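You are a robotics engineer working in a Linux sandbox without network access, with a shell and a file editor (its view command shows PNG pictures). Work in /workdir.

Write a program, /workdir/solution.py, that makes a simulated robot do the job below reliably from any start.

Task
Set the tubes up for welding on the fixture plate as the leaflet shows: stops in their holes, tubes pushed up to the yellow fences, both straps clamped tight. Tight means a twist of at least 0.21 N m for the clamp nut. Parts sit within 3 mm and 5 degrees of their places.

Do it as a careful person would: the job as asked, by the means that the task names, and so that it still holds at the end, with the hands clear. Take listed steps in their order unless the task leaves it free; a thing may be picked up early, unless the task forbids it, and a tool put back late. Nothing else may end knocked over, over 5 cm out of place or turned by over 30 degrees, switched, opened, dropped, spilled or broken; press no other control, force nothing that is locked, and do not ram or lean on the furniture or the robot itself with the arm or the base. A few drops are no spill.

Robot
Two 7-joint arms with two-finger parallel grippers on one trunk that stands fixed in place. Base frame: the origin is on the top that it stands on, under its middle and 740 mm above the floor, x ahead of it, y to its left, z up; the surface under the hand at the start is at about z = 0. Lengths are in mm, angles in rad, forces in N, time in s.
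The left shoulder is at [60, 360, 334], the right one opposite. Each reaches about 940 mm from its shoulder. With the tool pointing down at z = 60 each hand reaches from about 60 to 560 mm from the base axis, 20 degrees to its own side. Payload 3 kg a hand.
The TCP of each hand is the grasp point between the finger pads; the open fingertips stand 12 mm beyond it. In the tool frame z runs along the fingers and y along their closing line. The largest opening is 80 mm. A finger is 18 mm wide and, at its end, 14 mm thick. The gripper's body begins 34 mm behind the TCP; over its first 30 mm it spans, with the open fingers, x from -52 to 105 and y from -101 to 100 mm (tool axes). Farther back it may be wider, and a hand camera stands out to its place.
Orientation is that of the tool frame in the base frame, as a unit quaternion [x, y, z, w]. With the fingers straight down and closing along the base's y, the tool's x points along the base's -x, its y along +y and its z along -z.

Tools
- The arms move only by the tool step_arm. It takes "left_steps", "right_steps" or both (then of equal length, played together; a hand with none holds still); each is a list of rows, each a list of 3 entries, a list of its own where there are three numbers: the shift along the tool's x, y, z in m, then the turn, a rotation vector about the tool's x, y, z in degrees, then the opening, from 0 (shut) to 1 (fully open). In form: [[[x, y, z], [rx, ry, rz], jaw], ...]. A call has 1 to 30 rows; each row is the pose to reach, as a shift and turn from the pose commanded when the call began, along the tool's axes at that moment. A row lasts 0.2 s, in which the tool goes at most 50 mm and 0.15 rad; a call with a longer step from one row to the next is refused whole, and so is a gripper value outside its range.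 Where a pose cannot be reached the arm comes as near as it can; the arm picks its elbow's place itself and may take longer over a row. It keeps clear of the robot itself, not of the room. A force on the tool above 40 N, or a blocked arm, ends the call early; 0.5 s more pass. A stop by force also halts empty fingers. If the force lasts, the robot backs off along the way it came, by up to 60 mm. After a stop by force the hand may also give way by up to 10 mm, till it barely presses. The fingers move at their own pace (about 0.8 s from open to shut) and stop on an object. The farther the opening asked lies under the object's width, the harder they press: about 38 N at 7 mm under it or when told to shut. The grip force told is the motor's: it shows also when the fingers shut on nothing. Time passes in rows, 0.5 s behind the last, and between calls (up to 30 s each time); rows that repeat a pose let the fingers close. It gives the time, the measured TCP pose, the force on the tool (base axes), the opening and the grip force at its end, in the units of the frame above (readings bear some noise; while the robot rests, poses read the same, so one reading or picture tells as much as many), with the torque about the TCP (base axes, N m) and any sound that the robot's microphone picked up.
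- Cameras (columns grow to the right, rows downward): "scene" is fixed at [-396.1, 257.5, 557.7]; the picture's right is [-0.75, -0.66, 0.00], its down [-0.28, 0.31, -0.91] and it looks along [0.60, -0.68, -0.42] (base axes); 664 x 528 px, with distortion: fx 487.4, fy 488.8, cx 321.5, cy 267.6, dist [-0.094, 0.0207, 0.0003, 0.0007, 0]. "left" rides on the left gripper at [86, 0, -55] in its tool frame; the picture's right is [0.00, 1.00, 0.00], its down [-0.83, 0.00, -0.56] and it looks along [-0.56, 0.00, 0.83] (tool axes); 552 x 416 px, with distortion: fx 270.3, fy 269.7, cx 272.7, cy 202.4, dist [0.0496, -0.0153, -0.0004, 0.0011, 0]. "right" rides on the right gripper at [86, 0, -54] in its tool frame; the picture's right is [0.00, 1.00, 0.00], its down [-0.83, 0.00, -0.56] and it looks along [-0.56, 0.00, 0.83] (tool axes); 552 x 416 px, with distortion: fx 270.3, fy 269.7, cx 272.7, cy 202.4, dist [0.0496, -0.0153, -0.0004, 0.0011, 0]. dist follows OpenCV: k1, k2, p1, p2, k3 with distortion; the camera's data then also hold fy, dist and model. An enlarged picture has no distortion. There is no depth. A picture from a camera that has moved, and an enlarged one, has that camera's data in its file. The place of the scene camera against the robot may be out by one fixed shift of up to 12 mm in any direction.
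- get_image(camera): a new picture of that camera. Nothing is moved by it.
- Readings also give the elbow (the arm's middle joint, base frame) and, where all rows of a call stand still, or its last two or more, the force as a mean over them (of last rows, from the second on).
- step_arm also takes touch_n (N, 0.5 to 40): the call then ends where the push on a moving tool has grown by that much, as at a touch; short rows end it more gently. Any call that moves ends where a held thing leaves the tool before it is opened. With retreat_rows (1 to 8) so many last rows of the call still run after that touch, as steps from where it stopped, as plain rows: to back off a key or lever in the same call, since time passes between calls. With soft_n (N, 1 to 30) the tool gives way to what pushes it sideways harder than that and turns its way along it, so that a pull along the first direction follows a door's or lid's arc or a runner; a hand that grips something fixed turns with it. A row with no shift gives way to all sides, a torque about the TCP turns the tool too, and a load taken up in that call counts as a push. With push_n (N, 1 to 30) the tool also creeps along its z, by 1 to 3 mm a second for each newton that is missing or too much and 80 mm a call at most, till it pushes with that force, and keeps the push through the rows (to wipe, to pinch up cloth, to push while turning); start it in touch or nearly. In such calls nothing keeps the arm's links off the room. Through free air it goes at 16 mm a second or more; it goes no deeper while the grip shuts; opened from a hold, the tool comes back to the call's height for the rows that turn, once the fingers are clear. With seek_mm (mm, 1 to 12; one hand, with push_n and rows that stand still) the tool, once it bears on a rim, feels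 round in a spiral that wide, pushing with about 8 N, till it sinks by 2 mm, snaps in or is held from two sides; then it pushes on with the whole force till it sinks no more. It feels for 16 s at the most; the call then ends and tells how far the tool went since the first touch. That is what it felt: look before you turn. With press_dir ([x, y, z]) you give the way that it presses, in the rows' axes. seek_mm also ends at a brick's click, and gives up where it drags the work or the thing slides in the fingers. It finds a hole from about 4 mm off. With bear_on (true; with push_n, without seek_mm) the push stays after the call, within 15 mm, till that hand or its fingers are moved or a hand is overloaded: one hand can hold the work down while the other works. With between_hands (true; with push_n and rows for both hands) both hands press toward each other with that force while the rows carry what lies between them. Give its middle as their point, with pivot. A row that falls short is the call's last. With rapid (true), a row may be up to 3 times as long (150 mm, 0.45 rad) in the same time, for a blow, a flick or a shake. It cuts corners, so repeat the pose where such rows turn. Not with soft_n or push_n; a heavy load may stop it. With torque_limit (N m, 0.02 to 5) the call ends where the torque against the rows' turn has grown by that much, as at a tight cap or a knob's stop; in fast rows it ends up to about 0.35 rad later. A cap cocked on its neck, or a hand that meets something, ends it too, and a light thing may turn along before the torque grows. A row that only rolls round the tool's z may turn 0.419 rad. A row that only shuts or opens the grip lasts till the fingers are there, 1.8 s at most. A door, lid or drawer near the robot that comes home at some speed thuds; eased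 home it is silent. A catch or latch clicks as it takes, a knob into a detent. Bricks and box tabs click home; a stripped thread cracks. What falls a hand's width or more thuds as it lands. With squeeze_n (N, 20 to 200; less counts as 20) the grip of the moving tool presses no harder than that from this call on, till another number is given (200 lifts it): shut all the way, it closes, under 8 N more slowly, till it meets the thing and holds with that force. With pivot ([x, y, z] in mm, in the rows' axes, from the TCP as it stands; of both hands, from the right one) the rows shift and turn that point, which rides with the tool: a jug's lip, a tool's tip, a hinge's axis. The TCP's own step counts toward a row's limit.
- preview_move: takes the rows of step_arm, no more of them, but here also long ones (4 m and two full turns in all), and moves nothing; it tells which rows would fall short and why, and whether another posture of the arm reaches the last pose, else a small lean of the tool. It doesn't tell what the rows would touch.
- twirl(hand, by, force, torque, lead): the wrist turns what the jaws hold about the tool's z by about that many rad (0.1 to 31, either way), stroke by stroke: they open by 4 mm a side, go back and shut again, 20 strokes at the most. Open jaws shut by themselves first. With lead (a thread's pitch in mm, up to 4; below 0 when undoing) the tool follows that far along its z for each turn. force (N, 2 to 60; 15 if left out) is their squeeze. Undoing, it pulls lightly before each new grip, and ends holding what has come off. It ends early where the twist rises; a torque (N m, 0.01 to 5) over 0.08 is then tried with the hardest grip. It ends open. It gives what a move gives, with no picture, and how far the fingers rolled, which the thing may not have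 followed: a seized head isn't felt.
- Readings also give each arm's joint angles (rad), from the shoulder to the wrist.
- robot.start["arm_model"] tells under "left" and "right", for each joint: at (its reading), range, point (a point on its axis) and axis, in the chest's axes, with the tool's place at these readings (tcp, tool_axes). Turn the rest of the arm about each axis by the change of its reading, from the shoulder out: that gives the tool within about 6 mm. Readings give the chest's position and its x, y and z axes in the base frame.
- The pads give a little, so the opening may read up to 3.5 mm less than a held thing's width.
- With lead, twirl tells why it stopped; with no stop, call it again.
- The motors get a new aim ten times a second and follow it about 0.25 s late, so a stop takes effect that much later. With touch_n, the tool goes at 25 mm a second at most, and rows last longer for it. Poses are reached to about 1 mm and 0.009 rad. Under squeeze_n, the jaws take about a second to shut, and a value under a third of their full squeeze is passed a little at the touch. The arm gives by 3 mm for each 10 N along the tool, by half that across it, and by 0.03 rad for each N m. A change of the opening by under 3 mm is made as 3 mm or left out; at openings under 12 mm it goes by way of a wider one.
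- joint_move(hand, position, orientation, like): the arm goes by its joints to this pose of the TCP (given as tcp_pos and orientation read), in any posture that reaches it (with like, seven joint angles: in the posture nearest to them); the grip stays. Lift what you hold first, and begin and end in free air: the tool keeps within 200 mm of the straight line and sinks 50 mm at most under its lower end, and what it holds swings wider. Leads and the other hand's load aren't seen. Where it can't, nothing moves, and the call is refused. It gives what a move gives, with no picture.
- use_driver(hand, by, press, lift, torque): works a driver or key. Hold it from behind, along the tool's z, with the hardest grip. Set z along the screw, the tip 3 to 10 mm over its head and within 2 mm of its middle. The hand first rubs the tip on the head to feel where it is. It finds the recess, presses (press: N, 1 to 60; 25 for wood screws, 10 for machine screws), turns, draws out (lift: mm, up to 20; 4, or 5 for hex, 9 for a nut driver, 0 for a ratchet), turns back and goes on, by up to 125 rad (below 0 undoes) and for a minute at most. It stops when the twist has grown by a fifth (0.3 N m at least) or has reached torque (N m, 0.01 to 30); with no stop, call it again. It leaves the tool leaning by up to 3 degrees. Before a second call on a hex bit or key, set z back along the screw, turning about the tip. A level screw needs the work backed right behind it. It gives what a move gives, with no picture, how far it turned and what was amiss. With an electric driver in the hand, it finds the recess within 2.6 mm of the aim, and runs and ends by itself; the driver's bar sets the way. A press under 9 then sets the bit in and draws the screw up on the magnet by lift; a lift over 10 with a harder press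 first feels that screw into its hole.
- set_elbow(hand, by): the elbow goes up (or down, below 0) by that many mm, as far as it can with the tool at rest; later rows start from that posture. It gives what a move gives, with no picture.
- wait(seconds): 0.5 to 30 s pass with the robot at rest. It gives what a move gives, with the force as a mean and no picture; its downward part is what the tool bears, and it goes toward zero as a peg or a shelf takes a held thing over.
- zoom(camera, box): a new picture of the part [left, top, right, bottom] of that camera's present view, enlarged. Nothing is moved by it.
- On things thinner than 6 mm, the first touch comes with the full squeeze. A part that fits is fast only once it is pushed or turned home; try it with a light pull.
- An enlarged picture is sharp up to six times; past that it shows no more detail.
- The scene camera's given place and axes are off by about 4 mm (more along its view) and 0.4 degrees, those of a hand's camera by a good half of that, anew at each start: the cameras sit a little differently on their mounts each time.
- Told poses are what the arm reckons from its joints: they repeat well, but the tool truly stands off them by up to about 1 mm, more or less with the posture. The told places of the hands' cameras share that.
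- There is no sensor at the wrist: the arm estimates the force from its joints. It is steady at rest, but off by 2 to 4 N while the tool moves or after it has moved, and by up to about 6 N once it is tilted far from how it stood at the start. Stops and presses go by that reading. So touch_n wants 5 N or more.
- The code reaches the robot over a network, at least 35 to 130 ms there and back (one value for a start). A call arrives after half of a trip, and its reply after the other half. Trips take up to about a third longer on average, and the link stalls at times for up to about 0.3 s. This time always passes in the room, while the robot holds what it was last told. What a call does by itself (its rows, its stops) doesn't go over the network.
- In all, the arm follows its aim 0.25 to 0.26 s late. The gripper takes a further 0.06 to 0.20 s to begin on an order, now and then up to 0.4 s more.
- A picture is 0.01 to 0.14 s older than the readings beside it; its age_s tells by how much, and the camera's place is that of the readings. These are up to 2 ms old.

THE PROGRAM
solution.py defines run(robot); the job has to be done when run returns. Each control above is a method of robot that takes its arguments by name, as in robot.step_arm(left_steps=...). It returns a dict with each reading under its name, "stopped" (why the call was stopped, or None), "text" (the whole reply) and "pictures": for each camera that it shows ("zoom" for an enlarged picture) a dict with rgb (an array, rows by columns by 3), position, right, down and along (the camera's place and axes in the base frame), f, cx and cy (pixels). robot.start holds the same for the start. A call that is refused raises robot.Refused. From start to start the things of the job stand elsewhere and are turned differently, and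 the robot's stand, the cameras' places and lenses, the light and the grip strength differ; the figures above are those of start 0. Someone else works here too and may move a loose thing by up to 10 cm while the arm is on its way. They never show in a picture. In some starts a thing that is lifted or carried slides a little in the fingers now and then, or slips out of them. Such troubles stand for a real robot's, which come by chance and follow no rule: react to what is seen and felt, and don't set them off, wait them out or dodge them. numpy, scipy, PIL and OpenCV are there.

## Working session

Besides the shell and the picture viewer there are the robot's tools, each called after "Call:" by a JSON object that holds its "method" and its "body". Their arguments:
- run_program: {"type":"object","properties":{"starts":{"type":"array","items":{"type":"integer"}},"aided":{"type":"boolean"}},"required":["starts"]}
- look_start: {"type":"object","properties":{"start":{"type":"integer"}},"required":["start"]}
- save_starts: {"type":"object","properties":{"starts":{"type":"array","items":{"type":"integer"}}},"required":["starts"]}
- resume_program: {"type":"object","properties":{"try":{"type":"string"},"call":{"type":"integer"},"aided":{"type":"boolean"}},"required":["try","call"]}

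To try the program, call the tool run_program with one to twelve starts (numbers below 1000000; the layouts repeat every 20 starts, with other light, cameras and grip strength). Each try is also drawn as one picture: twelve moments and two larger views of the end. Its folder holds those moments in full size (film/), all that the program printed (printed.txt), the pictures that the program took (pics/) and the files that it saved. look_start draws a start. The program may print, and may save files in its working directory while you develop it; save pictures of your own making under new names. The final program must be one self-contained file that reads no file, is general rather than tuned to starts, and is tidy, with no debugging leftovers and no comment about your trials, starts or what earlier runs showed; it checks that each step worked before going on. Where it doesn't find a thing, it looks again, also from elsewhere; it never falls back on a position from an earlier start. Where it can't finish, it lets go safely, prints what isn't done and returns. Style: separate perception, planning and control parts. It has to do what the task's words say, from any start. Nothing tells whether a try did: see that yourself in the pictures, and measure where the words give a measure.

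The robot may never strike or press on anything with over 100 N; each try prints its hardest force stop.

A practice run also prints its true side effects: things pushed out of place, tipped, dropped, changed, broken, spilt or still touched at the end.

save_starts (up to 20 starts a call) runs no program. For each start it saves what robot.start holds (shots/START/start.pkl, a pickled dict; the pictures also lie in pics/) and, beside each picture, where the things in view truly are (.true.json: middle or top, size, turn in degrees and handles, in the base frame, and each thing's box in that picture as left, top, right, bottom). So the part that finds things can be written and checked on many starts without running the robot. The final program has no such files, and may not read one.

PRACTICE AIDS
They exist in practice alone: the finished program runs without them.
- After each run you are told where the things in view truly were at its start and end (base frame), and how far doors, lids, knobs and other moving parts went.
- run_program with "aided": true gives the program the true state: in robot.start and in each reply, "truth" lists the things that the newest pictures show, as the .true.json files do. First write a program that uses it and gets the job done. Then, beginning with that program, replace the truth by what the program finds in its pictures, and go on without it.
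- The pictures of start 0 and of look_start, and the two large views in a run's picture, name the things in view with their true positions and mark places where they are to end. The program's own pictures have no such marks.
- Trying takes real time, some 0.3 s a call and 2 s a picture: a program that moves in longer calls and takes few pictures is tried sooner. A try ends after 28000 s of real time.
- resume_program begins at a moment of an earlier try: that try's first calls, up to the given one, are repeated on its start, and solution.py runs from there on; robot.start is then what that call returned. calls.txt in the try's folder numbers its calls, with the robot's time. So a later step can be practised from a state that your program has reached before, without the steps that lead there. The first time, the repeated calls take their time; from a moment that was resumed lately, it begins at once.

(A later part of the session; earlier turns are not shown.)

```bash
cd /workdir && cat src/70_lookout.py && cat exp/debug.py
```

```text
# ======================================================================================
# The job: looking round
# ======================================================================================

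ANYTHING_ON_THE_BENCH = block((-2000, 2000), (-2000, 2000), (0, TALLEST))
ANY_LOW_THING = block((-2000, 2000), (-2000, 2000), (0, 70))
SURVEY_SHIFTS = ((0, 0), (-50, 45), (25, 85), (-85, 0))
CLOSE_PITCHES = (26, 14, 34)
CALIBRATION_VIEWS = ((0, 30, 200), (-90, 30, 250), (180, 20, 230), (90, 0, 190), (0, 0, 190),
                     (-90, 0, 190))      # yaw and pitch in degrees, distance


class Lookout:
    """Takes the hand camera round and keeps the scene up to date."""

    def __init__(self, hand, planner):
        self.hand, self.planner, self.scene = hand, planner, planner.scene

    def view(self, point, distance, yaws, pitches, solids):
        """A list of one view of the point, or of none if the camera cannot get there."""
        station = self.planner.viewing(np.array(point, float), distance, yaws, pitches, solids)
        if station is None:
            return []
        try:
            self.hand.travel(station, solids)
        except Misfit:
            return []
        return [self.hand.look()]

    def high_view(self, x, y, yaw, height=450):
        scene = self.scene
        solids = (scene.solids() + [ANY_LOW_THING] if scene.parts
                  else wall_solids(scene.bench) + [ANYTHING_ON_THE_BENCH])
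        return self.view((x, y, 0), height, (yaw, yaw + 45, yaw - 45), (34, 22, 10), solids)

    def find_fixture(self):
        """Until the walls are seen, only the room that the arm takes up counts as free."""
        arm = Postures(self.hand.joints)
        x, y, _, radius = np.hstack([arm.link_balls(), arm.on_tool(COARSE_HAND_BALLS)])[0].T
        self.scene.bench = np.array([(0, max(*(x + radius), 650)), (min(*(y - radius), -600), 0)])
        views = []
        for x, y in ((280, -400), (280, -250), (330, -470), (280, -50)):
            views += self.high_view(x, y, 0, 480)
            self.scene.plate = find_plate(views[-1:])
            if self.scene.plate:
                return views[-1:]
        raise Trouble("the fixture plate is not to be seen")

    def sweep(self, views, exploring=False, shift=(0, 0)):
        """Adds views from above that cover the job's share of the bench."""
        x, y, _ = self.scene.plate((-85, -110, 0))
        for stand in range(len(views), 6):
            if exploring:
                self.scene.bench = find_bench(views)
            (_, back), (right, _) = self.scene.bench
            stands = [(x, y, 0), (x, right + 190, 0), (x + 240, y, 180),
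                      (back - 190, right + 170, 180), (back - 190, y + 400, 180),
                      (x - 40, y + 400, 0)]
            views += self.high_view(*(stands[stand] + np.r_[shift, 0]))
        return views

    def first_survey(self):
        """Finds the fixed things, calibrates the camera on the plate, then finds the parts."""
        scene = self.scene
        views = self.sweep(self.find_fixture(), exploring=True)
        self.find_furniture(views)
        close = [view for yaw, pitch, distance in CALIBRATION_VIEWS for view in self.view(
            scene.plate((-30, -125, 0)), distance, yaw + np.array([0, 30, -30]),
            (pitch, pitch + 15), scene.furniture + [ANY_LOW_THING])]
        self.hand.calibration, scene.plate = calibrate(views + close, scene.plate)
        self.find_furniture(views)
        self.take_stock(views)
        if not scene.is_complete:
            self.survey(1)

    def find_furniture(self, views):
        scene = self.scene
        scene.bench = find_bench(views)
        scene.furniture = fixture_solids(scene.plate) + wall_solids(scene.bench)
        scene.furniture += filter(None, [find_block(views, scene.plate)])
        scene.furniture += find_leaflets(views, scene.bench, scene.furniture + ROBOT_BASES)

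    def take_stock(self, views):
        scene = self.scene
        scene.parts = [p for p in scene.parts if p.seat is not None] + find_parts(views, scene)
        for tube, seat in itertools.product(scene.loose(LONG_TUBE), SEATS[LONG_TUBE]):
            if not scene.seated(seat) and np.less(scene.off_seat(tube, seat), (60, 25, 0.15)).all():
                tube.seat = seat
        scene.clutter = []
        scene.clutter = find_clutter(views, scene.bench, scene.solids()[1:] + ROBOT_BASES)
        scene.bare = find_bare_bench(views, scene)

    def survey(self, attempt=0):
        """Finds the parts anew, from further places as long as one is missing."""
        views = []
        for k in range(attempt, attempt + 2):
            views += self.sweep([], shift=SURVEY_SHIFTS[k % len(SURVEY_SHIFTS)])
            self.review_seats(views)
            self.take_stock(views)
            if self.scene.is_complete:
                return

    def review_seats(self, views):
        """Finds out which seats are taken; False if a part has left its seat."""
        scene, all_there = self.scene, True
        for kind, seat in ((kind, seat) for kind in KINDS for seat in SEATS[kind]):
            part = scene.seated(seat)
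            if not part and kind is LONG_TUBE:
                continue
            place = scene.plate @ seat.shifted(THREAD_RUN * (kind is NUT) * UP)
            fit = settle(part or Part(kind, place, seat), views, scene.solids(part), 5.0)
            if fit.seen < 0.35:
                continue
            if part and fit.match < (0.3 if kind is NUT else 0.55):
                scene.unseat(part)
                all_there = False
            elif part and not kind.is_round:
                if kind is LONG_TUBE and np.abs(fit.part.ends - part.ends).max() > 2.5:
                    scene.reopen(part)
                part.pose = fit.part.pose
            elif not part and fit.match > (0.35 if kind is NUT else 0.78) and np.less(
                    scene.off_seat(fit.part, seat), (5, 5, 0.1)).all():
                scene.parts.append(fit.part)
        return all_there

    def check_fixture(self):
        """Looks the fixture over from close by, for parts that are not down in their seats."""
        scene = self.scene
        views = [view for y, yaw in ((-35, 0), (-125, 180), (-165, 0))
                 for view in self.view(scene.plate((-50, y, 25)), 230,
                                       yaw + np.array([0, 30, -30, 180]), CLOSE_PITCHES,
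                                       scene.solids())]
        for view in views:
            view.camera = view.camera.shifted(-plate_shift(view, scene))
        for part in scene.parts:
            can_be_told = part.seat and part.kind is not NUT and len(views) > 1
            fit = can_be_told and unseated(part, views, scene)
            if fit:
                part.pose = fit.part.pose
                scene.unseat(part)
                raise Misfit(f"{part} is not down in its place")
        if not self.review_seats(views):
            raise Trouble("a part has left its place")

    def remeasure(self, part):
        """Corrects the poses of a part under the hand and of its neighbours."""
        views = [self.hand.look()]
        for other in sorted(self.scene.loose(), key=lambda p: p is part):
            if other is not part and clearance(part.balls[None], other.solids)[0] < 50:
                fit = fit_part(other, views, self.scene.solids(other), ON_A_LEVEL, 4.0)
                if fit.match > 0.8 and fit.seen > 0.6:
                    other.pose = fit.part.pose
        fit = settle(part, views, self.scene.solids(part))
        least = 0.25 if part.seat else 0.45 if part.kind is STOP else 0.6
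        if fit.match < least or fit.seen < 0.15:
            raise Trouble(f"{part} is no longer there")
        part.pose = fit.part.pose

    def measure_held(self, exactly):
        """Corrects the held part's pose in the hand, and returns the view."""
        hand = self.hand
        part = Part(hand.held.kind, hand.pose @ hand.held.pose)
        views = [hand.look()]
        fit = fit_held(part, views)
        if fit.match > (0.4 if part.kind is STOP else 0.5):
            hand.held.pose = hand.pose.inverse() @ fit.part.pose
        elif exactly:
            raise Trouble(f"the {part.kind.name} sits askew in the fingers")
        return views[0]

    def inspect(self, part):
        """Measures a part on the fixture from above."""
        yaws = np.degrees(part.pose.yaw) + np.array([90, -90, 60, -60, 120, -120, 0, 180])
        views = self.view(part.pose.p, 130 + part.kind.size[0] / 2.5, yaws, CLOSE_PITCHES,
                          self.scene.solids())
        if not views:
            raise Trouble(f"{part} cannot be looked at")
        fit = settle(part, views, self.scene.solids(part))
        if fit.match < 0.6:
            raise Trouble(f"{part} is not to be seen where it was put")
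        part.pose = fit.part.pose.shifted(-plate_shift(views[0], self.scene))


# ---- development only: logging to log.txt and saving of views ----
import pickle, time, builtins, re
Arm.force=property(lambda a:np.array(a.reply.get(a.side+'_mean force',a.reply[a.side+'_contact_force']))); Arm.torque=property(lambda a:np.array(a.reply[a.side+'_torque']))
np.set_printoptions(precision=2,suppress=True,linewidth=200)
_log=open('log.txt','w'); _J=[None]; _n=[0]
def log(*a):
    j=_J[0]; builtins.print('%4.0f'%(j.hand.reply.get('clock',0) if j else 0),*a,file=_log,flush=True)
def print(*a):
    log('PRINT',*a)
    if a[0][:1].isupper(): builtins.print(a[0][:130])
def _wrap(cls,name,before=None,after=None):
    f=getattr(cls,name) if cls else globals()[name]
    def g(*a,**k):
        if before: before(*a,**k)
        t=time.time(); r=f(*a,**k)
        if after: after(r,time.time()-t,*a,**k)
        return r
    setattr(cls,name,g) if cls else globals().__setitem__(name,g)
def _why(a): return re.sub(r'stopped |\(right hand\)|; the commanded pose.*|the force on the tool ','',a.reply['stopped'] or '')[:170]+' '.join(re.findall(r'[^\n]*out of reach[^\n]*',a.reply['text']))[:150]
def _pitch(t): return round(float(np.degrees(np.arccos(-t.R[2,2].clip(-1,1))*np.sign(t.R[2,0]))))
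def _tool(t): return '(%.0f,%.0f,%.1f y%d p%d)'%(*t.p,np.degrees(np.arctan2(-t.R[0,1],t.R[1,1])),_pitch(t))
def _keep(v,dt,h,p):
    _n[0]+=1; v.n=_n[0]; d=dict(p); d.update(tool_p=h.pose.p,tool_R=h.pose.R,q=h.readings,opening=h.opening,mount=h.calibration.mount,offsets=h.calibration.offsets,wood=h.wood)
    j=_J[0]; d['parts']=[(x.kind.name,x.pose.p,x.pose.R,x.seat is not None) for x in j.scene.parts]; d['plate']=j.scene.plate and (j.scene.plate.p,j.scene.plate.R)
    d['held']=h.held and (h.held.kind.name,h.held.pose.p,h.held.pose.R)
    pickle.dump(d,open('v%03d.pkl'%_n[0],'wb'))
_wrap(Job,'run',lambda j:_J.__setitem__(0,j)); _wrap(Hand,'view_of',after=_keep)
_wrap(Lookout,'take_stock',after=lambda r,dt,l,v:log('stock v%d'%_n[0],'%.0fs'%dt,[len(l.scene.loose(k)) for k in KINDS],'plate',l.scene.plate.p,'clutter',[c.pose.p.round().tolist() for c in l.scene.clutter if c.pose.p[1]<l.scene.plate.p[1]+330]))
_SEATS=STOP_SEATS+[FAR_TUBE_SEAT,NEAR_TUBE_SEAT]+SHORT_TUBE_SEATS+STRAP_SEATS+NUT_SEATS
def _dump(j):
    sc=j.scene; P=lambda p:(p.p,p.R); S=lambda l:[(P(s.pose),s.half,s.rounding) for s in l]
    return dict(plate=P(sc.plate),furniture=S(sc.furniture),clutter=S(sc.clutter),bench=sc.bench,bare=sc.bare,mount=j.hand.calibration.mount,offsets=j.hand.calibration.offsets,wood=j.hand.wood,clock=j.hand.reply.get('clock'),
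        parts=[(KINDS.index(p.kind),P(p.pose),p.seat and [s is p.seat for s in _SEATS].index(True),p.done) for p in sc.parts])
def _load(j,d):
    sc=j.scene; S=lambda l:[Solid(Pose(*p),h,r) for p,h,r in l]
    sc.plate=Pose(*d['plate']); sc.furniture=S(d['furniture']); sc.clutter=S(d['clutter']); sc.bench=d['bench']; sc.bare=d['bare']; j.hand.calibration=Calibration(d['mount'],d.get('offsets',np.zeros(7))); j.hand.wood=d['wood']
    sc.parts=[Part(KINDS[k],Pose(*p),None if s is None else _SEATS[s],*dn) for k,p,s,*dn in d['parts']]
_ck=[0]
def _checkpoint(j,k,s):
    _ck[0]+=1; log('== put_in',k.name,s.p,'ck%d'%_ck[0]); pickle.dump(_dump(j),open('ck%d.pkl'%_ck[0],'wb'))
_wrap(Job,'put_in',_checkpoint); _wrap(Job,'tighten',lambda j,k,s:log('== tighten'))
if 'CHECKPOINT' in globals():
    import base64
    Lookout.first_survey=lambda l:_load(_J[0],pickle.loads(base64.b64decode(CHECKPOINT)))
    rest_left_arm=lambda robot:None
_wrap(Job,'pick',lambda j,t:log('pick',t.part,'cost %.1f %.1f %.1f'%(t.grip.cost,t.pick.cost,t.place.cost),_tool(t.pick.tool),'->',_tool(t.place.tool),'open',t.pick.opening,t.place.opening),lambda r,dt,j,t:log('  picked w',j.hand.opening,'F',j.hand.force))
_wrap(None,'settle',after=lambda r,dt,p,v,s,*a:len(v)<3 and log('  settle v%d'%v[0].n,p.kind.name,'m %.2f s %.2f'%(r.match,r.seen),'d',r.part.pose.p-p.pose.p,'at',r.part.pose.p,'e %.2f'%r.ends))
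_wrap(None,'fit_held',after=lambda r,dt,p,v:log('  held v%d'%v[0].n,'m %.2f s %.2f'%(r.match,r.seen),'d',(r.part.pose.p-p.pose.p)@v[0].tool.R,'deg',np.degrees(Rotation.from_matrix(r.part.pose.R@p.pose.R.T).as_rotvec()@v[0].tool.R),'e %.2f'%r.ends))
_wrap(None,'plate_shift',after=lambda r,dt,v,s:log('  shift',r[:2]))
_wrap(Hand,'close_in',after=lambda r,dt,h,w,*a,**k:log('  descend gap %.1f'%r,'off',(h.pose.p-w[-1].p)[:2],'cmd',h.commanded.p-w[-1].p,'deg %.2f'%np.degrees(np.linalg.norm(h.pose.twist_to(w[-1])[3:])),'F',h.force,_why(h)))
_wrap(Hand,'bear_down',after=lambda r,dt,h,*a,**k:log('  bear',r,k,h.pose.p,'F',h.force,_why(h)))
_wrap(Lookout,'inspect',after=lambda r,dt,l,p,*a:log('  inspect v%d'%_n[0],p.kind.name,l.scene.plate.inverse()(p.pose.p)-(p.seat.p if p.seat else 0),'deg %.2f'%np.degrees(wrap(p.pose.yaw-l.scene.plate.yaw,np.pi/2))))
_wrap(Job,"shove",lambda j,s,**b:log("shove",b,s.station.opening,s.part,s.target.p-s.part.pose.p,_tool(s.station.way[2]),'cost %.1f'%s.station.cost))
_wrap(Job,'rake',lambda j,r:log('rake',r.part,r.stroke.target.p-r.part.pose.p,_tool(r.stroke.station.way[2]),'cost %.1f'%r.stroke.cost))
_wrap(Job,'drag',lambda j,s:log('drag',s.part,s.target.p-s.part.pose.p,_tool(s.station.way[2]),'cost %.1f'%s.station.cost))
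_wrap(Arm,'play',after=lambda r,dt,a,p,**k:((not r and 'push_n' not in k and 'torque_limit' not in k) or k.get('touch_n',0)>10) and log('  play',r,a.pose.p,'want',p[-1].p,'F',a.force,_why(a)))
_wrap(Arm,'swing_to',after=lambda r,dt,a,q,*x:(not r or np.abs(a.joints-q).max()>0.2) and log('  swing',r,q,a.joints,a.reply['stopped']))
_wrap(Planner,'freeing',after=lambda r,dt,pl,p,*a:log('freeing',p,type(r).__name__,r and r.part,'%.0fs'%dt))
_wrap(Hand,'roll',after=lambda r,dt,h,c,a,*x,**k:(h.reply['stopped'] or abs(r-a)>0.1 or 0<a<2 or np.abs(h.pose.p-c)[:2].max()>1.5 or abs(h.pose.p-c)[2]>2) and log('  roll %.2f of %.2f'%(r,a),x[0],h.pose.p-c,k.get('torque_limit'),_why(h)[:60]))
_wrap(Hand,'feel_nut',after=lambda r,dt,h,w:log('  felt %.1f'%r,'squeeze',h.squeeze,h.joints))
_wrap(Job,'tighten',after=lambda r,dt,j,k,s:log('  tight',j.hand.pose.p,j.hand.joints))
_wrap(Lookout,'review_seats',after=lambda r,dt,l,v:log('  review v%d'%_n[0],r,' '.join('%s(%.1f,%.1f,%.1f)'%(p.kind.name[:2],*(l.scene.plate.inverse()(p.pose.p)-p.seat.p)[:2],np.degrees(l.scene.off_seat(p,p.seat)[2])) for p in l.scene.parts if p.seat and not p.kind.is_round)))
_wrap(Hand,'creep',after=lambda r,dt,h,g,d,l:log('  creep left %.2f'%((g.p-h.pose.p)@d),'cmd %.2f'%((g.p-h.commanded.p)@d),'deg %.2f'%np.degrees(g.R[2]@g.twist_to(h.pose)[3:]),'F',h.force))
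_wrap(Hand,'tuck_in',after=lambda r,dt,h,w,*a:log('  tucked',h.pose.p-w[-1].p,'F',h.force,'T',h.torque,_why(h)))
_wrap(Winder,'__init__',after=lambda r,dt,w,*a:log('  winder span %.2f'%w.span,w.posture,w.hand.pose.p-w.centre))
_D=[]
_wrap(Winder,'take_posture',lambda w:_D.append('%.2f/%.1f'%(np.abs(w.hand.joints-w.posture).max(),np.linalg.norm(w.hand.pose.p-w.centre))),lambda r,dt,w:_D.append(_D.pop()+'>%.1f'%np.linalg.norm(w.hand.pose.p-w.centre)))
_wrap(Winder,'prove',after=lambda *a:(log('  drift',*_D),_D.clear()))
```

```bash
cd /workdir && for r in 126 127 133 137 158; do echo "== $r"; grep -n -B2 -A1 -E "above 40|rose to|over 40|exceed|limit" runs/043_start$r/log.txt | cut -c1-230 | head -14; tail -3 runs/043_start$r/printed.txt | cut -c1-200; done
```

```text
== 126
227-1029   held v74 m 1.00 s 0.50 d [0.11 0.04 0.38] deg [ 0.   -0.05 -0.  ] e 0.60
228-1029   shift [-0.41 -0.57]
229:1034   play False [ 314.1  -515.37   79.96] want [ 313.69 -516.22   78.22] F [2.  1.1 0.7] in row 5 : passed its limit at 40 N (the readings are from after the stop)
230-1035   play True [ 314.09 -515.27   78.55] want [ 313.69 -516.22   78.22] F [-0.3  6.1  4.7] 
--
243-1275   roll 0.01 of 2.60 0.12 [ 0.08 -0.56  0.33] 0.25 in row 3 : the torque grew by the amount asked
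244-1276   drift 0.00/1.3>1.3 0.01/0.9>0.9 0.02/1.0>1.0 0.03/1.0>1.0 0.05/1.1>1.1 0.06/1.0>1.0 0.07/0.9>0.9 0.08/1.1>1.1 0.04/0.7>0.7 0.05/0.9>0.9 0.07/0.7>0.7 0.07/0.6>0.6 0.08/0.3>0.3 0.07/0.6>0.6 0.07/0.2>0.2 0.07/0.7>0.7 0.09/
245:1286   play False [ 314.4  -515.06   81.65] want [ 314.48 -515.06   78.28] F [ 1.   0.6 -1.4] in row 10 : passed its limit at 40 N (the readings are from after the stop)
246-1287   play False [ 314.3  -515.16   81.65] want [ 314.48 -515.06   78.28] F [0.  2.5 2.2] in row 3 : changed by as much as was asked
Looking again: the strap at (445, -634) is no longer there.
The tubes are set up and both straps are clamped.
== 127
160- 681 drag the long tube at (689, -75) [-64.38  -8.93   0.  ] (688,-75,39.0 y7 p-15) cost 1.6
161- 697   settle v76 long tube m 1.00 s 0.91 d [1.08 0.45 0.  ] at [689.84 -74.34  12.62] e 1.00
162: 703   play False [688.84 -73.88  40.97] want [689.2  -74.52  38.91] F [ 0.7 -0.8  0. ] in row 4 : passed its limit at 40 N (the readings are from after the stop)
163- 704   play True [689.24 -74.18  39.97] want [689.2  -74.52  38.91] F [-0.9  0.   3.5] 
Looking again: the long tube at (627, -84) is no longer there.
Looking again: the long tube at (625, -83) is no longer there.
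The tubes are set up and both straps are clamped.
== 133
254-1268   roll 0.02 of 2.60 0.12 [0.23 0.1  0.38] 0.25 in row 3 : the torque grew by the amount asked
255-1269   drift 0.00/0.7>0.7 0.01/0.6>0.6 0.01/0.5>0.5 0.04/0.3>0.3 0.02/0.4>0.4 0.03/0.6>0.6 0.03/0.9>0.9 0.04/0.6>0.6 0.04/0.9>0.9 0.06/0.8>0.8 0.07/1.0>1.0 0.06/0.7>0.7 0.08/0.9>0.9 0.08/0.5>0.5 0.09/0.7>0.7 0.09/1.5>1.5 0.09/
256:1279   play False [ 314.05 -515.75   82.03] want [ 313.81 -515.46   77.41] F [ 0.2  0.9 -0.4] in row 9 : passed its limit at 40 N (the readings are from after the stop)
257-1280   play False [ 314.05 -515.75   81.73] want [ 313.81 -515.46   77.41] F [0.4 1.2 1.6] in row 2 : changed by as much as was asked
Looking again: the stop at (163, -548) is no longer there.
The tubes are set up and both straps are clamped.
== 137
264-1618   roll 0.05 of 2.60 0.12 [-0.33  0.32  0.27] 0.25 in row 3 : the torque grew by the amount asked
265-1619   drift 0.00/0.4>0.4 0.01/0.5>0.5 0.01/0.4>0.4 0.03/0.2>0.2 0.04/0.4>0.4 0.03/0.3>0.3 0.04/0.2>0.2 0.04/0.3>0.3 0.04/0.3>0.3 0.06/0.5>0.5 0.06/0.7>0.7 0.07/0.5>0.5 0.08/0.5>0.5 0.09/0.4>0.4 0.10/0.6>0.7 0.07/0.7>0.7 0.07/
266:1629   play False [ 315.35 -515.08   81.57] want [ 315.27 -515.45   78.15] F [ 0.2  0.5 -0.6] in row 9 : passed its limit at 40 N (the readings are from after the stop)
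267-1630   play False [ 315.45 -515.08   81.56] want [ 315.27 -515.45   78.15] F [1.1 0.  0.6] in row 3 : changed by as much as was asked
Looking again: the stop at (176, -678) is no longer there.
The tubes are set up and both straps are clamped.
== 158
160- 745 shove {'firmly': False} 0.0 the long tube at (221, -398) [ 0.06 25.9  -0.  ] (220,-558,39.0 y179 p0) cost 0.6
161- 758   descend gap -0.1 off [-0.21  0.01] cmd [-0.   -0.32 -0.09] deg 0.21 F [ 0.2  0.2 -0.5] 
162: 760   play False [ 219.99 -527.92   39.96] want [ 220.42 -524.75   39.  ] F [-0.7 -0.9 -1.8] in row 10 : passed its limit at 40 N (the readings are from after the stop)
163- 760   creep left 4.37 cmd 4.37 deg -0.19 F [-0.7 -0.9 -1.8]
Looking again: no stop can be gripped.
The job is not finished: the attempts with the stop have run out.
Not done: put in (stop), push home (long tube), push back (long tube), look over (long tube), push home (long tube), check (long t
```

```bash
cd /workdir && sed -n 118,185p runs/043_start127/log.txt | cut -c1-210; echo; grep -n -B3 -A3 "no longer" runs/043_start143/log.txt | cut -c1-200
```

```text
 495   settle v51 long tube m 0.92 s 1.00 d [-0.59 -0.92  0.  ] at [ 368.2  -465.14   32.62] e 1.00
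 495   shift [-0.64 -0.37]
 495   inspect v51 long tube [-21.39  -0.57  -0.  ] deg -0.03
 495 shove {} 0.0 the long tube at (369, -465) [21.39 -0.01  0.  ] (338,-440,46.1 y0 p0) cost 1.4
 512   descend gap 0.3 off [0.43 0.17] cmd [ 0.37 -0.07  0.08] deg 0.11 F [-0.7 -0.9  0.5] 
 514   play True [ 368.59 -440.25   46.23] want [ 369.94 -440.02   46.12] F [-5.  -0.8 -0.9] 
 523   settle v52 long tube m 1.00 s 1.00 d [-0.65 -0.48  0.  ] at [ 389.58 -465.26   32.62] e 1.00
 523   shift [-0.1   0.02]
 523   inspect v52 long tube [-0.56 -1.08 -0.  ] deg 0.06
 523 == put_in long tube [-123.5  -99.5   12.5] ck10
 523 pick the long tube at (503, -107) cost 0.0 0.4 0.7 (503,-107,20.1 y5 p0) -> (261,-473,40.1 y-89 p0) open 41.0 41.0
 531   settle v53 long tube m 1.00 s 0.78 d [ 2.4  -0.13  0.  ] at [ 504.93 -106.82   12.62] e 1.00
 536   descend gap -0.3 off [0.07 0.21] cmd [-0.17  0.29 -0.41] deg 0.32 F [-1.  -2.2  0.1] 
 538   picked w 25.2 F [ 0.1 -1.2 -2.7]
 542   swing False [ 0.98  0.04 -0.58  2.34 -0.97  0.18 -1.04] [ 0.89  0.11 -0.41  2.27 -0.8   0.46 -0.83] stopped (right hand): the held thing left the tool; the commanded pose is now the measured one
 542 PRINT Looking again: the long tube is not in the fingers.
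 572   review v59 True lo(-1.0,-1.1,0.1)
 572 stock v59 19s [0, 1, 3, 2, 2] plate [ 364.71 -364.71   20.12] clutter [[-32.0, -655.0, 62.0]]
 572 == put_in long tube [-123.5  -99.5   12.5] ck11
 572 freeing the long tube at (714, -72) Stroke the long tube at (714, -72) 1s
 572 drag the long tube at (714, -72) [-99.43 -10.63   0.  ] (712,-72,40.0 y6 p-30) cost 2.4
 590   settle v60 long tube m 0.99 s 0.80 d [1.2  0.13 0.  ] at [714.85 -71.58  12.62] e 0.60
 595   descend gap 1.1 off [-0.03 -0.32] cmd [-0.06 -0.19 -0.14] deg 0.43 F [1.2 0.6 3.1] 
 596   bear True {} [713.43 -71.85  41.15] F [-4.   -2.07 13.75] 
 602   bear True {} [620.34 -81.88  15.72] F [12.8  1.5 15. ] 
 604   settle v61 long tube m 0.00 s 0.81 d [0. 0. 0.] at [615.39 -81.97  12.62] e 0.60
 604 PRINT Looking again: the long tube at (615, -82) is no longer there.
 627   review v67 True lo(-0.5,-1.5,0.2)
 627 stock v67 37s [0, 1, 3, 2, 2] plate [ 364.71 -364.71   20.12] clutter []
 627 == put_in long tube [-123.5  -99.5   12.5] ck12
 627 freeing the long tube at (705, -73) Stroke the long tube at (705, -73) 3s
 627 drag the long tube at (705, -73) [-79.2  -11.26   0.  ] (703,-73,40.0 y8 p-30) cost 2.4
 645   settle v68 long tube m 0.96 s 0.80 d [1.38 0.19 0.  ] at [706.3  -72.59  12.62] e 0.60
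 650   descend gap 1.1 off [ 0.41 -0.46] cmd [-0.01 -0.44 -0.23] deg 0.30 F [2.  1.5 2.1] 
 652   bear True {} [705.62 -73.16  41.15] F [-0.45  0.52 13.06] 
 656   bear True {} [632.33 -83.28  15.61] F [16.2  0.3 17.4] 
 658   settle v69 long tube m 0.00 s 0.81 d [0. 0. 0.] at [627.07 -83.72  12.62] e 0.60
 658 PRINT Looking again: the long tube at (627, -84) is no longer there.
 681   review v75 True lo(-0.7,-0.9,0.1)
 681 stock v75 15s [0, 1, 3, 2, 2] plate [ 364.71 -364.71   20.12] clutter []
 681 == put_in long tube [-123.5  -99.5   12.5] ck13
 681 freeing the long tube at (689, -75) Stroke the long tube at (689, -75) 1s
 681 drag the long tube at (689, -75) [-64.38  -8.93   0.  ] (688,-75,39.0 y7 p-15) cost 1.6
 697   settle v76 long tube m 1.00 s 0.91 d [1.08 0.45 0.  ] at [689.84 -74.34  12.62] e 1.00
 703   play False [688.84 -73.88  40.97] want [689.2  -74.52  38.91] F [ 0.7 -0.8  0. ] in row 4 : passed its limit at 40 N (the readings are from after the stop)
 704   play True [689.24 -74.18  39.97] want [689.2  -74.52  38.91] F [-0.9  0.   3.5] 
 704   descend gap 0.9 off [0.17 0.27] cmd [ 0.13 -0.07 -0.13] deg 0.16 F [-0.9  0.   3.5] 
 705   bear True {} [689.94 -74.28  39.87] F [-3.87 -1.97 13.43] 
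 709   bear True {} [627.93 -82.7   38.59] F [ 5.9  1.7 12.4] 
 711   settle v77 long tube m 0.52 s 0.85 d [-2.2 -1.1 -0. ] at [623.23 -84.23  12.62] e 0.60
 711 PRINT Looking again: the long tube at (625, -83) is no longer there.
 737   review v83 True lo(-0.4,-1.2,0.1)
 737 stock v83 10s [0, 1, 3, 2, 2] plate [ 364.71 -364.71   20.12] clutter []
 737 == put_in long tube [-123.5  -99.5   12.5] ck14
 737 freeing the long tube at (644, -82) Stroke the long tube at (644, -82) 2s
 737 drag the long tube at (644, -82) [-14.86  -2.08   0.  ] (644,-82,37.1 y7 p0) cost 0.7
 755   settle v84 long tube m 1.00 s 1.00 d [0.61 0.34 0.  ] at [644.68 -81.29  12.62] e 1.00
 760   descend gap 0.8 off [-0.16  0.63] cmd [-0.24  0.37 -0.16] deg 0.38 F [-2.3 -2.1  3.1] 
 761   bear True {} [645.02 -80.36  37.98] F [-5.87 -4.08 14.17] 
 762   bear True {} [632.22 -82.67  37.88] F [ 1.8  1.3 15.9] 
 764   settle v85 long tube m 0.98 s 0.98 d [-0.34 -1.09  0.  ] at [629.49 -84.45  12.62] e 0.83
 764 pick the long tube at (629, -84) cost 0.0 0.7 0.7 (629,-84,20.1 y98 p0) -> (261,-473,40.1 y-89 p0) open 41.0 41.0
 767   settle v86 long tube m 0.77 s 0.78 d [ 0.66  1.27 -0.  ] at [630.15 -83.19  12.62] e 1.00
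 772   descend gap 0.5 off [0.28 0.01] cmd [ 0.12 -0.01  0.32] deg 0.36 F [ 0.3 -1.  -0.1] 
 775   picked w 25.2 F [ 0.9 -0.2 -4.4]
 787   held v87 m 1.00 s 0.38 d [ 0.   -0.15  0.76] deg [-0.02 -0.25 -0.02] e 0.60
 787   shift [ 0.54 -0.18]
 792   play False [ 262.41 -472.97   44.19] want [ 261.53 -472.87   40.84] F [ 1.1 -1.1 -3.5] in row 6 : changed by as much as was asked

253-1091   bear True {} [ 369.45 -721.11   40.49] F [ 0.51  0.23 13.61] 
254-1098   bear True {} [ 418.04 -621.75   26.19] F [-10.  -24.   25.4] 
255-1100   settle v95 short tube m 0.00 s 1.00 d [0. 0. 0.] at [ 420.8  -615.14   12.68] e 0.00
256:1100 PRINT Looking again: the short tube at (421, -615) is no longer there.
257-1124   review v101 True lo(-0.7,-1.1,0.0) lo(-1.6,-7.0,0.1) sh(-0.1,-2.9,0.7) sh(0.5,0.3,0.1)
258-1124 stock v101 18s [0, 0, 1, 2, 2] plate [ 365.04 -214.82   20.19] clutter []
259-1124 == put_in short tube [ -49.  -225.    12.5] ck16
260-1124 pick the short tube at (325, -289) cost 1.4 0.3 1.8 (301,-289,65.2 y0 p0) -> (340,-440,40.2 y-179 p0) open 41.0 41.0
261-1151   settle v102 short tube m 0.11 s 1.00 d [-0.05  1.49 -0.  ] at [ 324.59 -287.52   57.69] e 0.07
262:1151 PRINT Looking again: the short tube at (325, -289) is no longer there.
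263-1176   review v108 True lo(-0.5,-1.4,0.1) lo(-1.3,-6.8,0.1) sh(0.6,-3.0,0.7) sh(0.6,0.6,0.1)
264-1176 stock v108 16s [0, 0, 1, 2, 2] plate [ 365.04 -214.82   20.19] clutter []
265-1176 == put_in short tube [ -49.  -225.    12.5] ck17
--
279-1243   bear True {} [ 379.42 -723.57   40.65] F [-0.17  1.29 13.77] 
280-1250   bear True {} [ 429.82 -620.32   27.56] F [ -4.1 -19.6  16. ] 
281-1252   settle v112 short tube m 0.00 s 1.00 d [0. 0. 0.] at [ 430.44 -616.79   12.68] e 0.00
282:1252 PRINT Looking again: the short tube at (430, -617) is no longer there.
283-1283   review v118 True lo(-0.8,-1.1,0.0) lo(-1.8,-6.9,0.1) sh(0.0,-3.2,0.3) sh(-0.0,0.3,0.2)
284-1283 stock v118 13s [0, 0, 1, 2, 2] plate [ 365.04 -214.82   20.19] clutter []
285-1283 == put_in short tube [ -49.  -225.    12.5] ck18
```

```bash
cd /workdir && cat src/35_survey.py
```

```text
# ======================================================================================
# Perception: the plate, the bench and the parts on it
# ======================================================================================

HOLE_RADIUS = 8.0
BLOCK_HOLES = np.array([(x, y, 0.0) for x in (-25, 25) for y in (-50, 0, 50)])
CELL = 2.0
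MAP_X, MAP_Y = np.arange(-100, 900, CELL), np.arange(-1200, 400, CELL)
TALLEST = 280.0          # that a thing on the bench is taken to be
WORK_WIDTH = 500.0       # of the job's share of the bench, left of the plate
WALL_GAP = 4.0           # behind the bench's edge
REAR = -220.0            # the room behind this x is not looked at, and not entered
ON_A_LEVEL = (20, 20, 1e-3, 1e-4, 1e-4, 0.3)
COCKED_STOP = Pose((6, 0, 5.5), rot_y(0.36))     # stuck half way out of its hole


def dark_spots(view):
    """Where the picture has holes, at the level of the plate."""
    grey = view.rgb.mean(2)
    dark = (grey < 0.6 * cv2.medianBlur(grey.astype(np.uint8), 31)) & (view.open > 0)
    _, _, stats, centres = cv2.connectedComponentsWithStats(dark.astype(np.uint8))
    places = on_level(view.camera, view.rays(centres), PLATE_HEIGHT)
    width, height, area = (stats[:, 2:] * view.pixel_size(places)[:, None] ** np.array([1, 1, 2])).T
    return places[(area > 80) & (area < 480) & (np.maximum(width, height) < 30)]


def match_holes(spots, pattern, least):
    """The pose at which most holes of a pattern lie on spots, or None."""
    best, most = None, least - 1
    apart = np.linalg.norm(spots[:, None] - spots[None], axis=-1)
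    for i, j in zip(*np.nonzero(np.abs(apart - HOLE_PITCH) < 4)):
        turn = rot_z(np.arctan2(*(spots[j] - spots[i])[1::-1]))
        turned = pattern @ turn.T
        holes = spots[i] - turned[:, None] + turned[None]
        gaps = np.linalg.norm(holes[:, :, None] - spots, axis=-1)
        counts = (gaps.min(2) < 8).sum(1)
        if counts.max() > most:
            most, gaps = counts.max(), gaps[counts.argmax()]
            near = gaps.min(1) < 8
            best = rigid_fit(pattern[near], spots[gaps.argmin(1)[near]])
    return best


def rigid_fit(model, measured):
    """The level pose that brings model points closest to measured ones."""
    a, b = model - model.mean(0), measured - measured.mean(0)
    turn = rot_z(np.arctan2(np.cross(a, b)[:, 2].sum(), (a * b)[:, :2].sum()))
    return Pose(measured.mean(0) - turn @ model.mean(0), turn)


def find_plate(views):
    for view in views:
        plate = match_holes(dark_spots(view), HOLES, 19)
        if plate is not None:
            return plate
    return None


def find_block(views, plate):
    for view in views:
        spots = dark_spots(view)
        middle = match_holes(spots[fixture_solids(plate)[0].distance(spots) > 15], BLOCK_HOLES, 6)
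        if middle is not None:
            return block_solid(Pose(middle.p * (1, 1, 0), middle.R))
    return None


def measure_holes(view, plate, solids, reach, least=22):
    """The holes that show at least so many of 24 points of their rim.

    Returns their places on the plate and in the room.
    """
    known, measured = [], []
    for hole in HOLES:
        frame = plate @ Pose(hole)
        visible = view.sees(frame(circle(24) * (HOLE_RADIUS + 2) + UP), solids)
        if visible.sum() < least:
            continue
        for search in (reach, reach / 2, 1.0):
            edges = bore_edges(frame, view.eye, HOLE_RADIUS, 24)
            gaps, found = find_edges(view, edges, None, search)
            found &= visible
            rows = np.c_[edges.across[:, :2], (edges.across * unit(edges.points - frame.p)).sum(1)]
            answer = np.linalg.lstsq(rows[found], gaps[found], rcond=None)[0]
            frame = frame.shifted((*answer[:2], 0))
        scatter = (rows @ answer - gaps)[found] / view.pixel_size(frame.p)
        if found.sum() >= least and abs(answer[2]) < 1.0 and scatter.std() < 0.45:
            known.append(hole)
            measured.append(frame.p)
    return np.reshape(known, (-1, 3)), np.reshape(measured, (-1, 3))


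def calibrate(views, plate):
    """Fits the calibration and the plate's pose to the holes seen from several sides."""
    spread = np.repeat([2.5, 0.005, 0.002, 50, 0.3, 0.1], [3, 3, 7, 2, 1, 1])

    def unpacked(x):
        mount, offsets, shift, turn = np.split(x * spread, [6, 13, 16])
        return Calibration(mount, offsets), plate.shifted(shift) @ Pose(R=rot_z(turn[0]))

    def errors(x):
        calibration, placed = unpacked(x)
        out = [x]
        for view, known, rays in sights:
            gaps = on_level(calibration.camera(view), rays, placed.p[2]) - placed(known)
            gaps = gaps[:, :2] / (0.15 + view.eye[2] / 1500)
            out += [3 * gaps.mean(0), (gaps - gaps.mean(0)).ravel()]
        return np.concatenate(out)

    placed = plate
    for reach in (5.0, 5.0, 3.0):
        sights = []
        for view in views:
            known, measured = measure_holes(view, placed, fixture_solids(placed), reach)
            if len(known) >= 4:
                sights.append((view, known, view.rays(view.project(measured))))
        if len(sights) < 3:
            raise Trouble("the plate's holes are not seen clearly")
        calibration, placed = unpacked(least_squares(errors, np.zeros(len(spread))).x)
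        for view in views:
            view.camera = calibration.camera(view)
    return calibration, placed


def map_points(z):
    return np.stack(np.broadcast_arrays(MAP_X[:, None], MAP_Y[None], float(z)), -1)


def disc(diameter):
    return cv2.getStructuringElement(cv2.MORPH_ELLIPSE, (int(diameter) | 1,) * 2)


def bare_wood(view):
    """Where the picture shows wood, without the specks that the leaflet's prints give."""
    return cv2.morphologyEx(view.colours["wood"], cv2.MORPH_OPEN, disc(7)) * view.open


def wood_map(views):
    """Where any view shows the bench top, and where any view reaches."""
    points = map_points(0)
    return np.max([view.sample(points, bare_wood(view), view.open) for view in views], 0) > 0.5


def off_the_plate(view, plate):
    """Where the picture has steel that is brighter than the plate."""
    grey = view.rgb.mean(2)
    level, free = view.sample(plate(HOLES + (0, 25, 0))[None], grey, view.open)
    level = np.percentile(level[free > 0.99], 40) if (free > 0.99).any() else 255.0
    return view.colours["steel"] * ramp(grey / (level + 1), 1.2, 1.5)


def colour_map(views, masks, layers, z):
    """How far the views agree that the level z has a colour; one half where none tells."""
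    points, total, weight = map_points(z), 0.5e-4, 1e-4
    for view, mask, layer in zip(views, masks, layers):
        value, free = view.sample(points, layer, mask)
        share = free * (0.1 + unit(view.eye - points)[..., 2] ** 4)
        total, weight = total + share * value, weight + share
    return (total / weight).astype(np.float32)


def footprint(solids, z, margin):
    """The map of where the solids come within the margin at the level z."""
    points, covered = map_points(z), np.zeros((len(MAP_X), len(MAP_Y)), bool)
    for solid in solids:
        low, high = solid.bounds()
        near = np.ix_((MAP_X > low[0] - margin) & (MAP_X < high[0] + margin),
                      (MAP_Y > low[1] - margin) & (MAP_Y < high[1] + margin))
        covered[near] |= solid.distance(points[near]) < margin
    return covered


def blobs(mask, thinnest):
    """The patches of a map that are at least that thick, each as its points."""
    count, labels = cv2.connectedComponents(
        cv2.morphologyEx(mask.astype(np.uint8), cv2.MORPH_OPEN, disc(thinnest / CELL)))
    points = map_points(0)
    return [points[labels == k] for k in range(1, count)]


def find_bench(views):
    """The limits in x and y of the bench top that has been seen."""
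    top = np.vstack([b for b in blobs(wood_map(views)[0], 14) if len(b) > 2500])
    limits = np.array([np.sort(top[:, k])[[60, -60]] for k in (0, 1)])
    for axis, side, outward in ((0, 1, 1), (1, 0, -1)):
        line = np.zeros((200, 3))
        line[:, axis], line[:, 1 - axis] = limits[axis, side], np.linspace(*limits[1 - axis], 200)
        limits[axis, side] += outward * wood_edge(views, line, outward * np.eye(3)[axis])
    return limits


def wood_edge(views, line, outward):
    """How far outward of a line the wood ends; nothing where no view shows its end."""
    steps, ends = np.arange(-12, 12, 0.5) + 0.25, []
    for view in views:
        wood, free = view.sample(line[:, None] + steps[:, None] * outward,
                                 view.colours["wood"], view.open)
        clean = (free.min(1) > 0.99) & (wood[:, :8].min(1) > 0.9) & (wood[:, -8:].max(1) < 0.1)
        clean &= unit(view.eye - line)[:, 2] > 0.8
        ends += list(wood[clean].sum(1) / 2 - 12)
    return np.median(ends) if len(ends) > 10 else -WALL_GAP


def wall_solids(bench):
    back, right = bench[0][1] + WALL_GAP, bench[1][0] - WALL_GAP
    return [block((-2000, 2000), (right - 500, right), (0, 2000)),
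            block((back, back + 500), (-2000, 2000), (0, 2000)),
            block((REAR - 500, REAR), (-2000, 2000), (0, 2000))]


def on_bench(bench, margin):
    (near, back), (right, left) = bench
    return np.outer((MAP_X > near + margin) & (MAP_X < back - margin),
                    (MAP_Y > right + margin) & (MAP_Y < left - margin))


def find_leaflets(views, bench, known):
    """Leaflets hide wide patches of the bench, with a straight front edge of bright paper."""
    wood, reached = wood_map(views)
    hidden = reached & ~wood & on_bench(bench, 6) & ~footprint(known, 5, 8)
    solids = []
    for patch in blobs(hidden, 70):
        ys = np.unique(patch[:, 1])
        front = np.array([patch[patch[:, 1] == y, 0].min() for y in ys]) - CELL / 2
        straight = np.abs(front - np.median(front)) < 25
        for tolerance in (8, 3, 3):
            if straight.sum() >= 25:
                line = np.polyfit(ys[straight], front[straight], 1)
                straight = np.abs(np.polyval(line, ys) - front) < tolerance
        if straight.sum() >= 25:
            foot = Pose((line[1], 0, 0), rot_z(-np.arctan(line[0])))
            local = foot.inverse()(patch)
            across = local[local[:, 0] < 50, 1]
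            foot, width = foot @ Pose((0, (across.min() + across.max()) / 2, 0)), np.ptp(across) + 4
            if looks_like_paper(views, foot, width):
                solids += leaflet_solids(foot, width)
    return solids


def looks_like_paper(views, foot, width):
    sheet = foot @ Pose(R=rot_y(LEAFLET_LEAN))
    points = sheet(box_surface((0, 0), (-width / 2, width / 2), (5, 100), 8))[None]
    bright = []
    for view in views:
        rgb, neutral, free = view.sample(points, view.rgb, view.colours["steel"], view.open)
        level = np.median(view.rgb[view.colours["wood"] > 0.9])
        bright += list(((rgb.mean(-1) > level) & (neutral > 0.5))[free > 0.99])
    return len(bright) > 0 and np.mean(bright) > 0.3


def find_clutter(views, bench, known):
    """Boxes round whatever else stands on the bench, as high as its outlines allow."""
    solids, woods = [], [bare_wood(view) for view in views]

    def filled(points):
        strange, wood = np.moveaxis([view.sample(points, layer, wood) for view, layer, wood
                                     in zip(views, unexplained, woods)], 1, 0) > 0.5
        return (strange.sum(0) >= 2) & ~wood.any(0)

    for z in (10, 40, 115):
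        unexplained = [(1 - v.colours["wood"]) * v.clear_of(known + solids) for v in views]
        free = on_bench(bench, 6) & ~footprint(known, 3, 10)
        for patch in blobs(filled(map_points(z)) & free, 16):
            centre, size, degrees = cv2.minAreaRect(patch[:, :2].astype(np.float32))
            top = z + 4
            while top < TALLEST and filled(patch[None, ::3][:, :30000] + top * UP).mean() > 0.8:
                top += 4
            solids.append(Solid(Pose((*centre, top / 2), rot_z(np.radians(degrees))),
                                (size[0] / 2 + 5, size[1] / 2 + 5, top / 2)))
    return solids


def rounded(values, radius):
    kernel = disc(2 * radius / CELL).astype(np.float32)
    return cv2.filter2D(values, -1, kernel / kernel.sum())


def likeness(values, kind):
    """For each cell, how well a part of the kind would explain the map there, and its yaw."""
    length, width = kind.size[:2]
    if kind.is_round:
        inside, around = rounded(values, width / 2 - 2), rounded(values, width / 2 + 10)
        return 1.2 * inside - 0.5 * around, np.zeros(values.shape)
    best, yaws = np.zeros(values.shape, np.float32), np.zeros(values.shape)
    reach = int(length / 2 + 16) // int(CELL)
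    grid = CELL * np.stack(np.mgrid[-reach:reach + 1, -reach:reach + 1], -1)
    for yaw in np.arange(0, np.pi, 12 / length):
        along, across = np.moveaxis(np.abs(grid @ rot_z(yaw)[:2, :2]) - kind.half[:2], -1, 0)
        zones = [(along < -2) & (across < -2), (along < 0) & (abs(across - 6) < 3),
                 (across < -2) & (abs(along - 7) < 4)]
        kernel = sum(weight * zone / zone.sum() for weight, zone in zip((1, -0.5, -0.5), zones))
        score = cv2.filter2D(values, -1, kernel.astype(np.float32))
        yaws[score > best], best = yaw, np.maximum(score, best)
    return best, yaws


def guesses(values, kind, floor, least):
    """Poses at which the map suggests a part, the likeliest first."""
    score, yaws = likeness(values, kind)
    peaks = np.argwhere((score > least) & (score >= cv2.dilate(score, disc(9))))
    return [Pose((MAP_X[i], MAP_Y[j], floor + resting_height(kind)), rot_z(yaws[i, j]))
            for i, j in sorted(peaks, key=lambda cell: -score[tuple(cell)])[:40]]


def overlap(a, b):
    """Whether two parts would take up the same room."""
    def reaches_into(part, other):
        length, width, _ = half = part.kind.half
        core = part.pose(np.outer(np.linspace(-1, 1, 25), (length - width, 0, 0)))
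        return any(solid.distance(core).min() < 0.5 * half.min() for solid in other.solids)
    return reaches_into(a, b) or reaches_into(b, a)


def best_views(part, views, solids):
    """The three views that show most of a part, from as high above as may be."""
    points = part.balls[::7, :3] + (part.kind.half[2] + 15) * UP
    return sorted(views, key=lambda view: -unit(view.eye - part.pose.p)[2]
                  - 2 * view.sees(points, solids).mean())[:3]


def fit_aslant(part, views, solids, rises):
    """Fits a part that may sit higher than it should, with one end raised by each of the rises."""
    kind = part.kind
    freedom = (20, 20, 4, 1e-4, 1e-4 if kind.is_round else 0.08, 0.3)
    poses = [part.pose @ Pose((0, 0, abs(rise) / 2), rot_y(np.arcsin(rise / kind.size[0])))
             for rise in rises]
    return [fit_lengthwise(Part(kind, pose, part.seat), views, solids, freedom, 6.0, part.pose.R)
            for pose in poses]


def is_propped(part, solids):
    """Whether the higher half of a part rests on one of the solids."""
    higher = unit(part.pose.R[:, 0] * part.pose.R[2, 0] + 1e-9)
    points = part.balls[(part.balls[:, :3] - part.pose.p) @ higher > -5, :3]
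    return abs(min(solid.distance(points).min() for solid in solids)) < 6


def other_rests(part):
    """The ways in which a part may lie on a level after it has been dropped."""
    if part.kind is STOP:
        axes = [np.eye(3), rot_y(np.pi)] + [lying_axes(k * np.pi / 4) for k in range(8)]
    else:
        rolls = (0, np.pi / 2) if part.kind is STRAP else ()
        axes = [rot_z(part.pose.yaw) @ turn_about(0, roll) for roll in rolls]
    return map(part.turned, axes)


def strayed(tube):
    """Places that a long tube on the plate may have been pushed to, the nearest first."""
    ways = sorted(itertools.product((0, 9, -9, 18, -18, 28, -28), (0, 11, -11, 22, -22)),
                  key=lambda way: np.abs(way).sum())
    return [replace(tube, pose=tube.pose @ Pose((0, across, 0), rot_z(swing / tube.kind.half[0])))
            for across, swing in ways[1:]]


def settle(part, views, solids, reach=6.0):
    """Fits a part as it is taken to lie; one that fits poorly is tried in other ways."""
    near = best_views(part, views, solids)
    fits = [fit_lengthwise(part, near, solids, ON_A_LEVEL, reach)]
    for other in strayed(part) if part.seat and part.kind is LONG_TUBE else ():
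        if fits[-1].match > 0.78:
            break
        fit = fit_lengthwise(other, near, solids, ON_A_LEVEL, reach)
        fits += [fit] if fit.seen > 0.4 else []
    if part.seat is None and fits[0].match < 0.85:
        fits += [fit_part(other, near, solids, ON_A_LEVEL, 8.0)
                 for other in other_rests(fits[0].part)]
        if len(near) > 1 and not part.kind.is_round and part.is_upright:
            level = part.turned(rot_z(part.pose.yaw))
            fits += [replace(fit, match=fit.match - 0.1)
                     for fit in fit_aslant(level, near, solids, (12, -12, 25, -25, 45, -45))
                     if is_propped(fit.part, solids)]
    return max(fits, key=lambda fit: fit.match + 0.08 * fit.part.pose.R[2, 2])


def unseated(part, views, scene):
    """The fit of a part that close views show to be raised out of its seat, or None."""
    solids = scene.solids(part)
    level, = fit_aslant(part, views, solids, [0])
    if part.kind is STOP:
        lead, raised = 0.22, [fit_part(replace(part, pose=part.pose @ turn @ COCKED_STOP), views,
                                       solids, (5, 5, 4, 0.1, 0.1, 1e-4), 6.0)
                              for turn in STOP.turns[::4]]
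    else:
        lead, raised = 0.1, fit_aslant(part, views, solids, (12, -12, 25, -25))
    fit = max([level] + raised, key=lambda fit: fit.match + lead * (fit is level))
    rise = (scene.plate @ part.seat).inverse()(fit.part.ends)[:, 2].max()
    aside = np.hypot(*scene.off_seat(fit.part, part.seat)[:2])
    is_out = rise > 7 or (part.kind is STOP and max(rise, aside) > 2.5)
    return fit if is_out and fit.match > 0.65 and fit.seen > 0.5 else None


def suggested_parts(views, scene, fixed, found, kinds, heights, least):
    """Parts that the colours suggest at some heights above the bench, beside those found."""
    plate_top = footprint(fixture_solids(scene.plate)[:1], 10, 0.1)
    for height in heights:
        floor, on_plate = scene.floor + height, height > 0
        masks = [view.clear_of(fixed, floor) for view in views]
        for kind in kinds:
            layers = [off_the_plate(view, scene.plate) if on_plate and kind.colour == "steel"
                      else view.colours[kind.colour] for view in views]
            top = floor + (20 if kind is STOP else kind.size[2] - 1)
            values = colour_map(views, masks, layers, top)
            values *= on_bench(scene.bench, -2) & (MAP_Y < scene.plate.p[1] + WORK_WIDTH)
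            if not on_plate or kind.is_round:
                values *= plate_top == on_plate
            values *= ~footprint(fixed + [s for p in found for s in p.solids], floor + 8, 1)
            for pose in guesses(values, kind, floor, least):
                if not on_plate or scene.is_on_plate(Part(kind, pose)):
                    yield Part(kind, pose)


def find_parts(views, scene):
    """The loose parts that the views show, at their last known places or elsewhere.

    Where some are missing, fainter hints are followed too, also on top of the set-up.
    """
    found, matches, seated = [], [], [part for part in scene.parts if part.seat is not None]
    fixed = scene.furniture + ROBOT_BASES + [s for part in seated for s in part.solids]

    def missing():
        return [kind for kind in KINDS if sum(p.kind is kind for p in found + seated) < kind.count]

    def consider(part):
        is_known = part in scene.parts
        if not any(overlap(part, other) for other in found + seated if other.kind is part.kind):
            fit = settle(part, views, fixed + [s for other in found for s in other.solids])
            if (fit.match > (0.45 if is_known and part.kind.is_round else 0.65)
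                    and fit.seen > (0.15 if is_known else 0.4)
                    and not any(overlap(fit.part, other) for other in found + seated)):
                found.append(fit.part)
                matches.append(fit.match)

    levels = (0, PLATE_HEIGHT, PLATE_HEIGHT + LONG_TUBE.size[2])
    plain = suggested_parts(views, scene, fixed, found, KINDS, levels[:2], 0.6)
    for part in itertools.chain(scene.loose(), plain):
        consider(part)
    for kind in missing():
        for part in suggested_parts(views, scene, fixed, found, [kind], levels, 0.38):
            if kind in missing():
                consider(part)
    ranked = seated + [found[k] for k in np.argsort(matches)[::-1]]
    return [part for kind in KINDS for part in [p for p in ranked if p.kind is kind][:kind.count]
            if part.seat is None]


def plate_shift(view, scene):
    """By how much the plate's holes lie off their known places, as this posture has it."""
    known, measured = measure_holes(view, scene.plate, scene.solids(), 2.5, 15)
    return np.median(measured - scene.plate(known), 0) if len(known) else np.zeros(3)


def fit_held(part, views):
    """Fits a part between the jaws, where it may have sunk, and a bar may have sagged.

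    One picture tells its distance poorly, so unless it has clearly slid, the part is taken
    to sit as it was gripped.
    """
    closing = views[0].tool.R[:, 1]
    across = unit(np.cross(closing, UP))
    axes = np.c_[across, closing, np.cross(across, closing)]
    firm = fit_lengthwise(part, views, [], (0.6, 0.5, 1.2, 0.008, 0.01, 0.008), 6.0, axes)
    freedom = (0.6, 0.5, 4, 0.008, 0.01 if part.kind.is_round else 0.1, 0.008)
    sunk = [Part(part.kind, part.pose.shifted(-drop * UP)) for drop in (0, 8)]
    slid = max((fit_part(other, views, [], freedom, 6.0, axes) for other in sunk),
               key=lambda fit: fit.match)
    return slid if slid.match > firm.match + 0.3 else firm


def find_bare_bench(views, scene):
    """Points on a grid round which the bench top, or a loose part that lay on it, was seen."""
    lain_on = footprint([s for part in scene.loose() for s in part.solids], 8, 10)
    top = (wood_map(views)[0] | lain_on) & (MAP_Y < scene.plate.p[1] + WORK_WIDTH - 150)
    top = cv2.erode(top.astype(np.uint8), disc(60 / CELL)) > 0
    return map_points(0)[::12, ::12][top[::12, ::12]]
```

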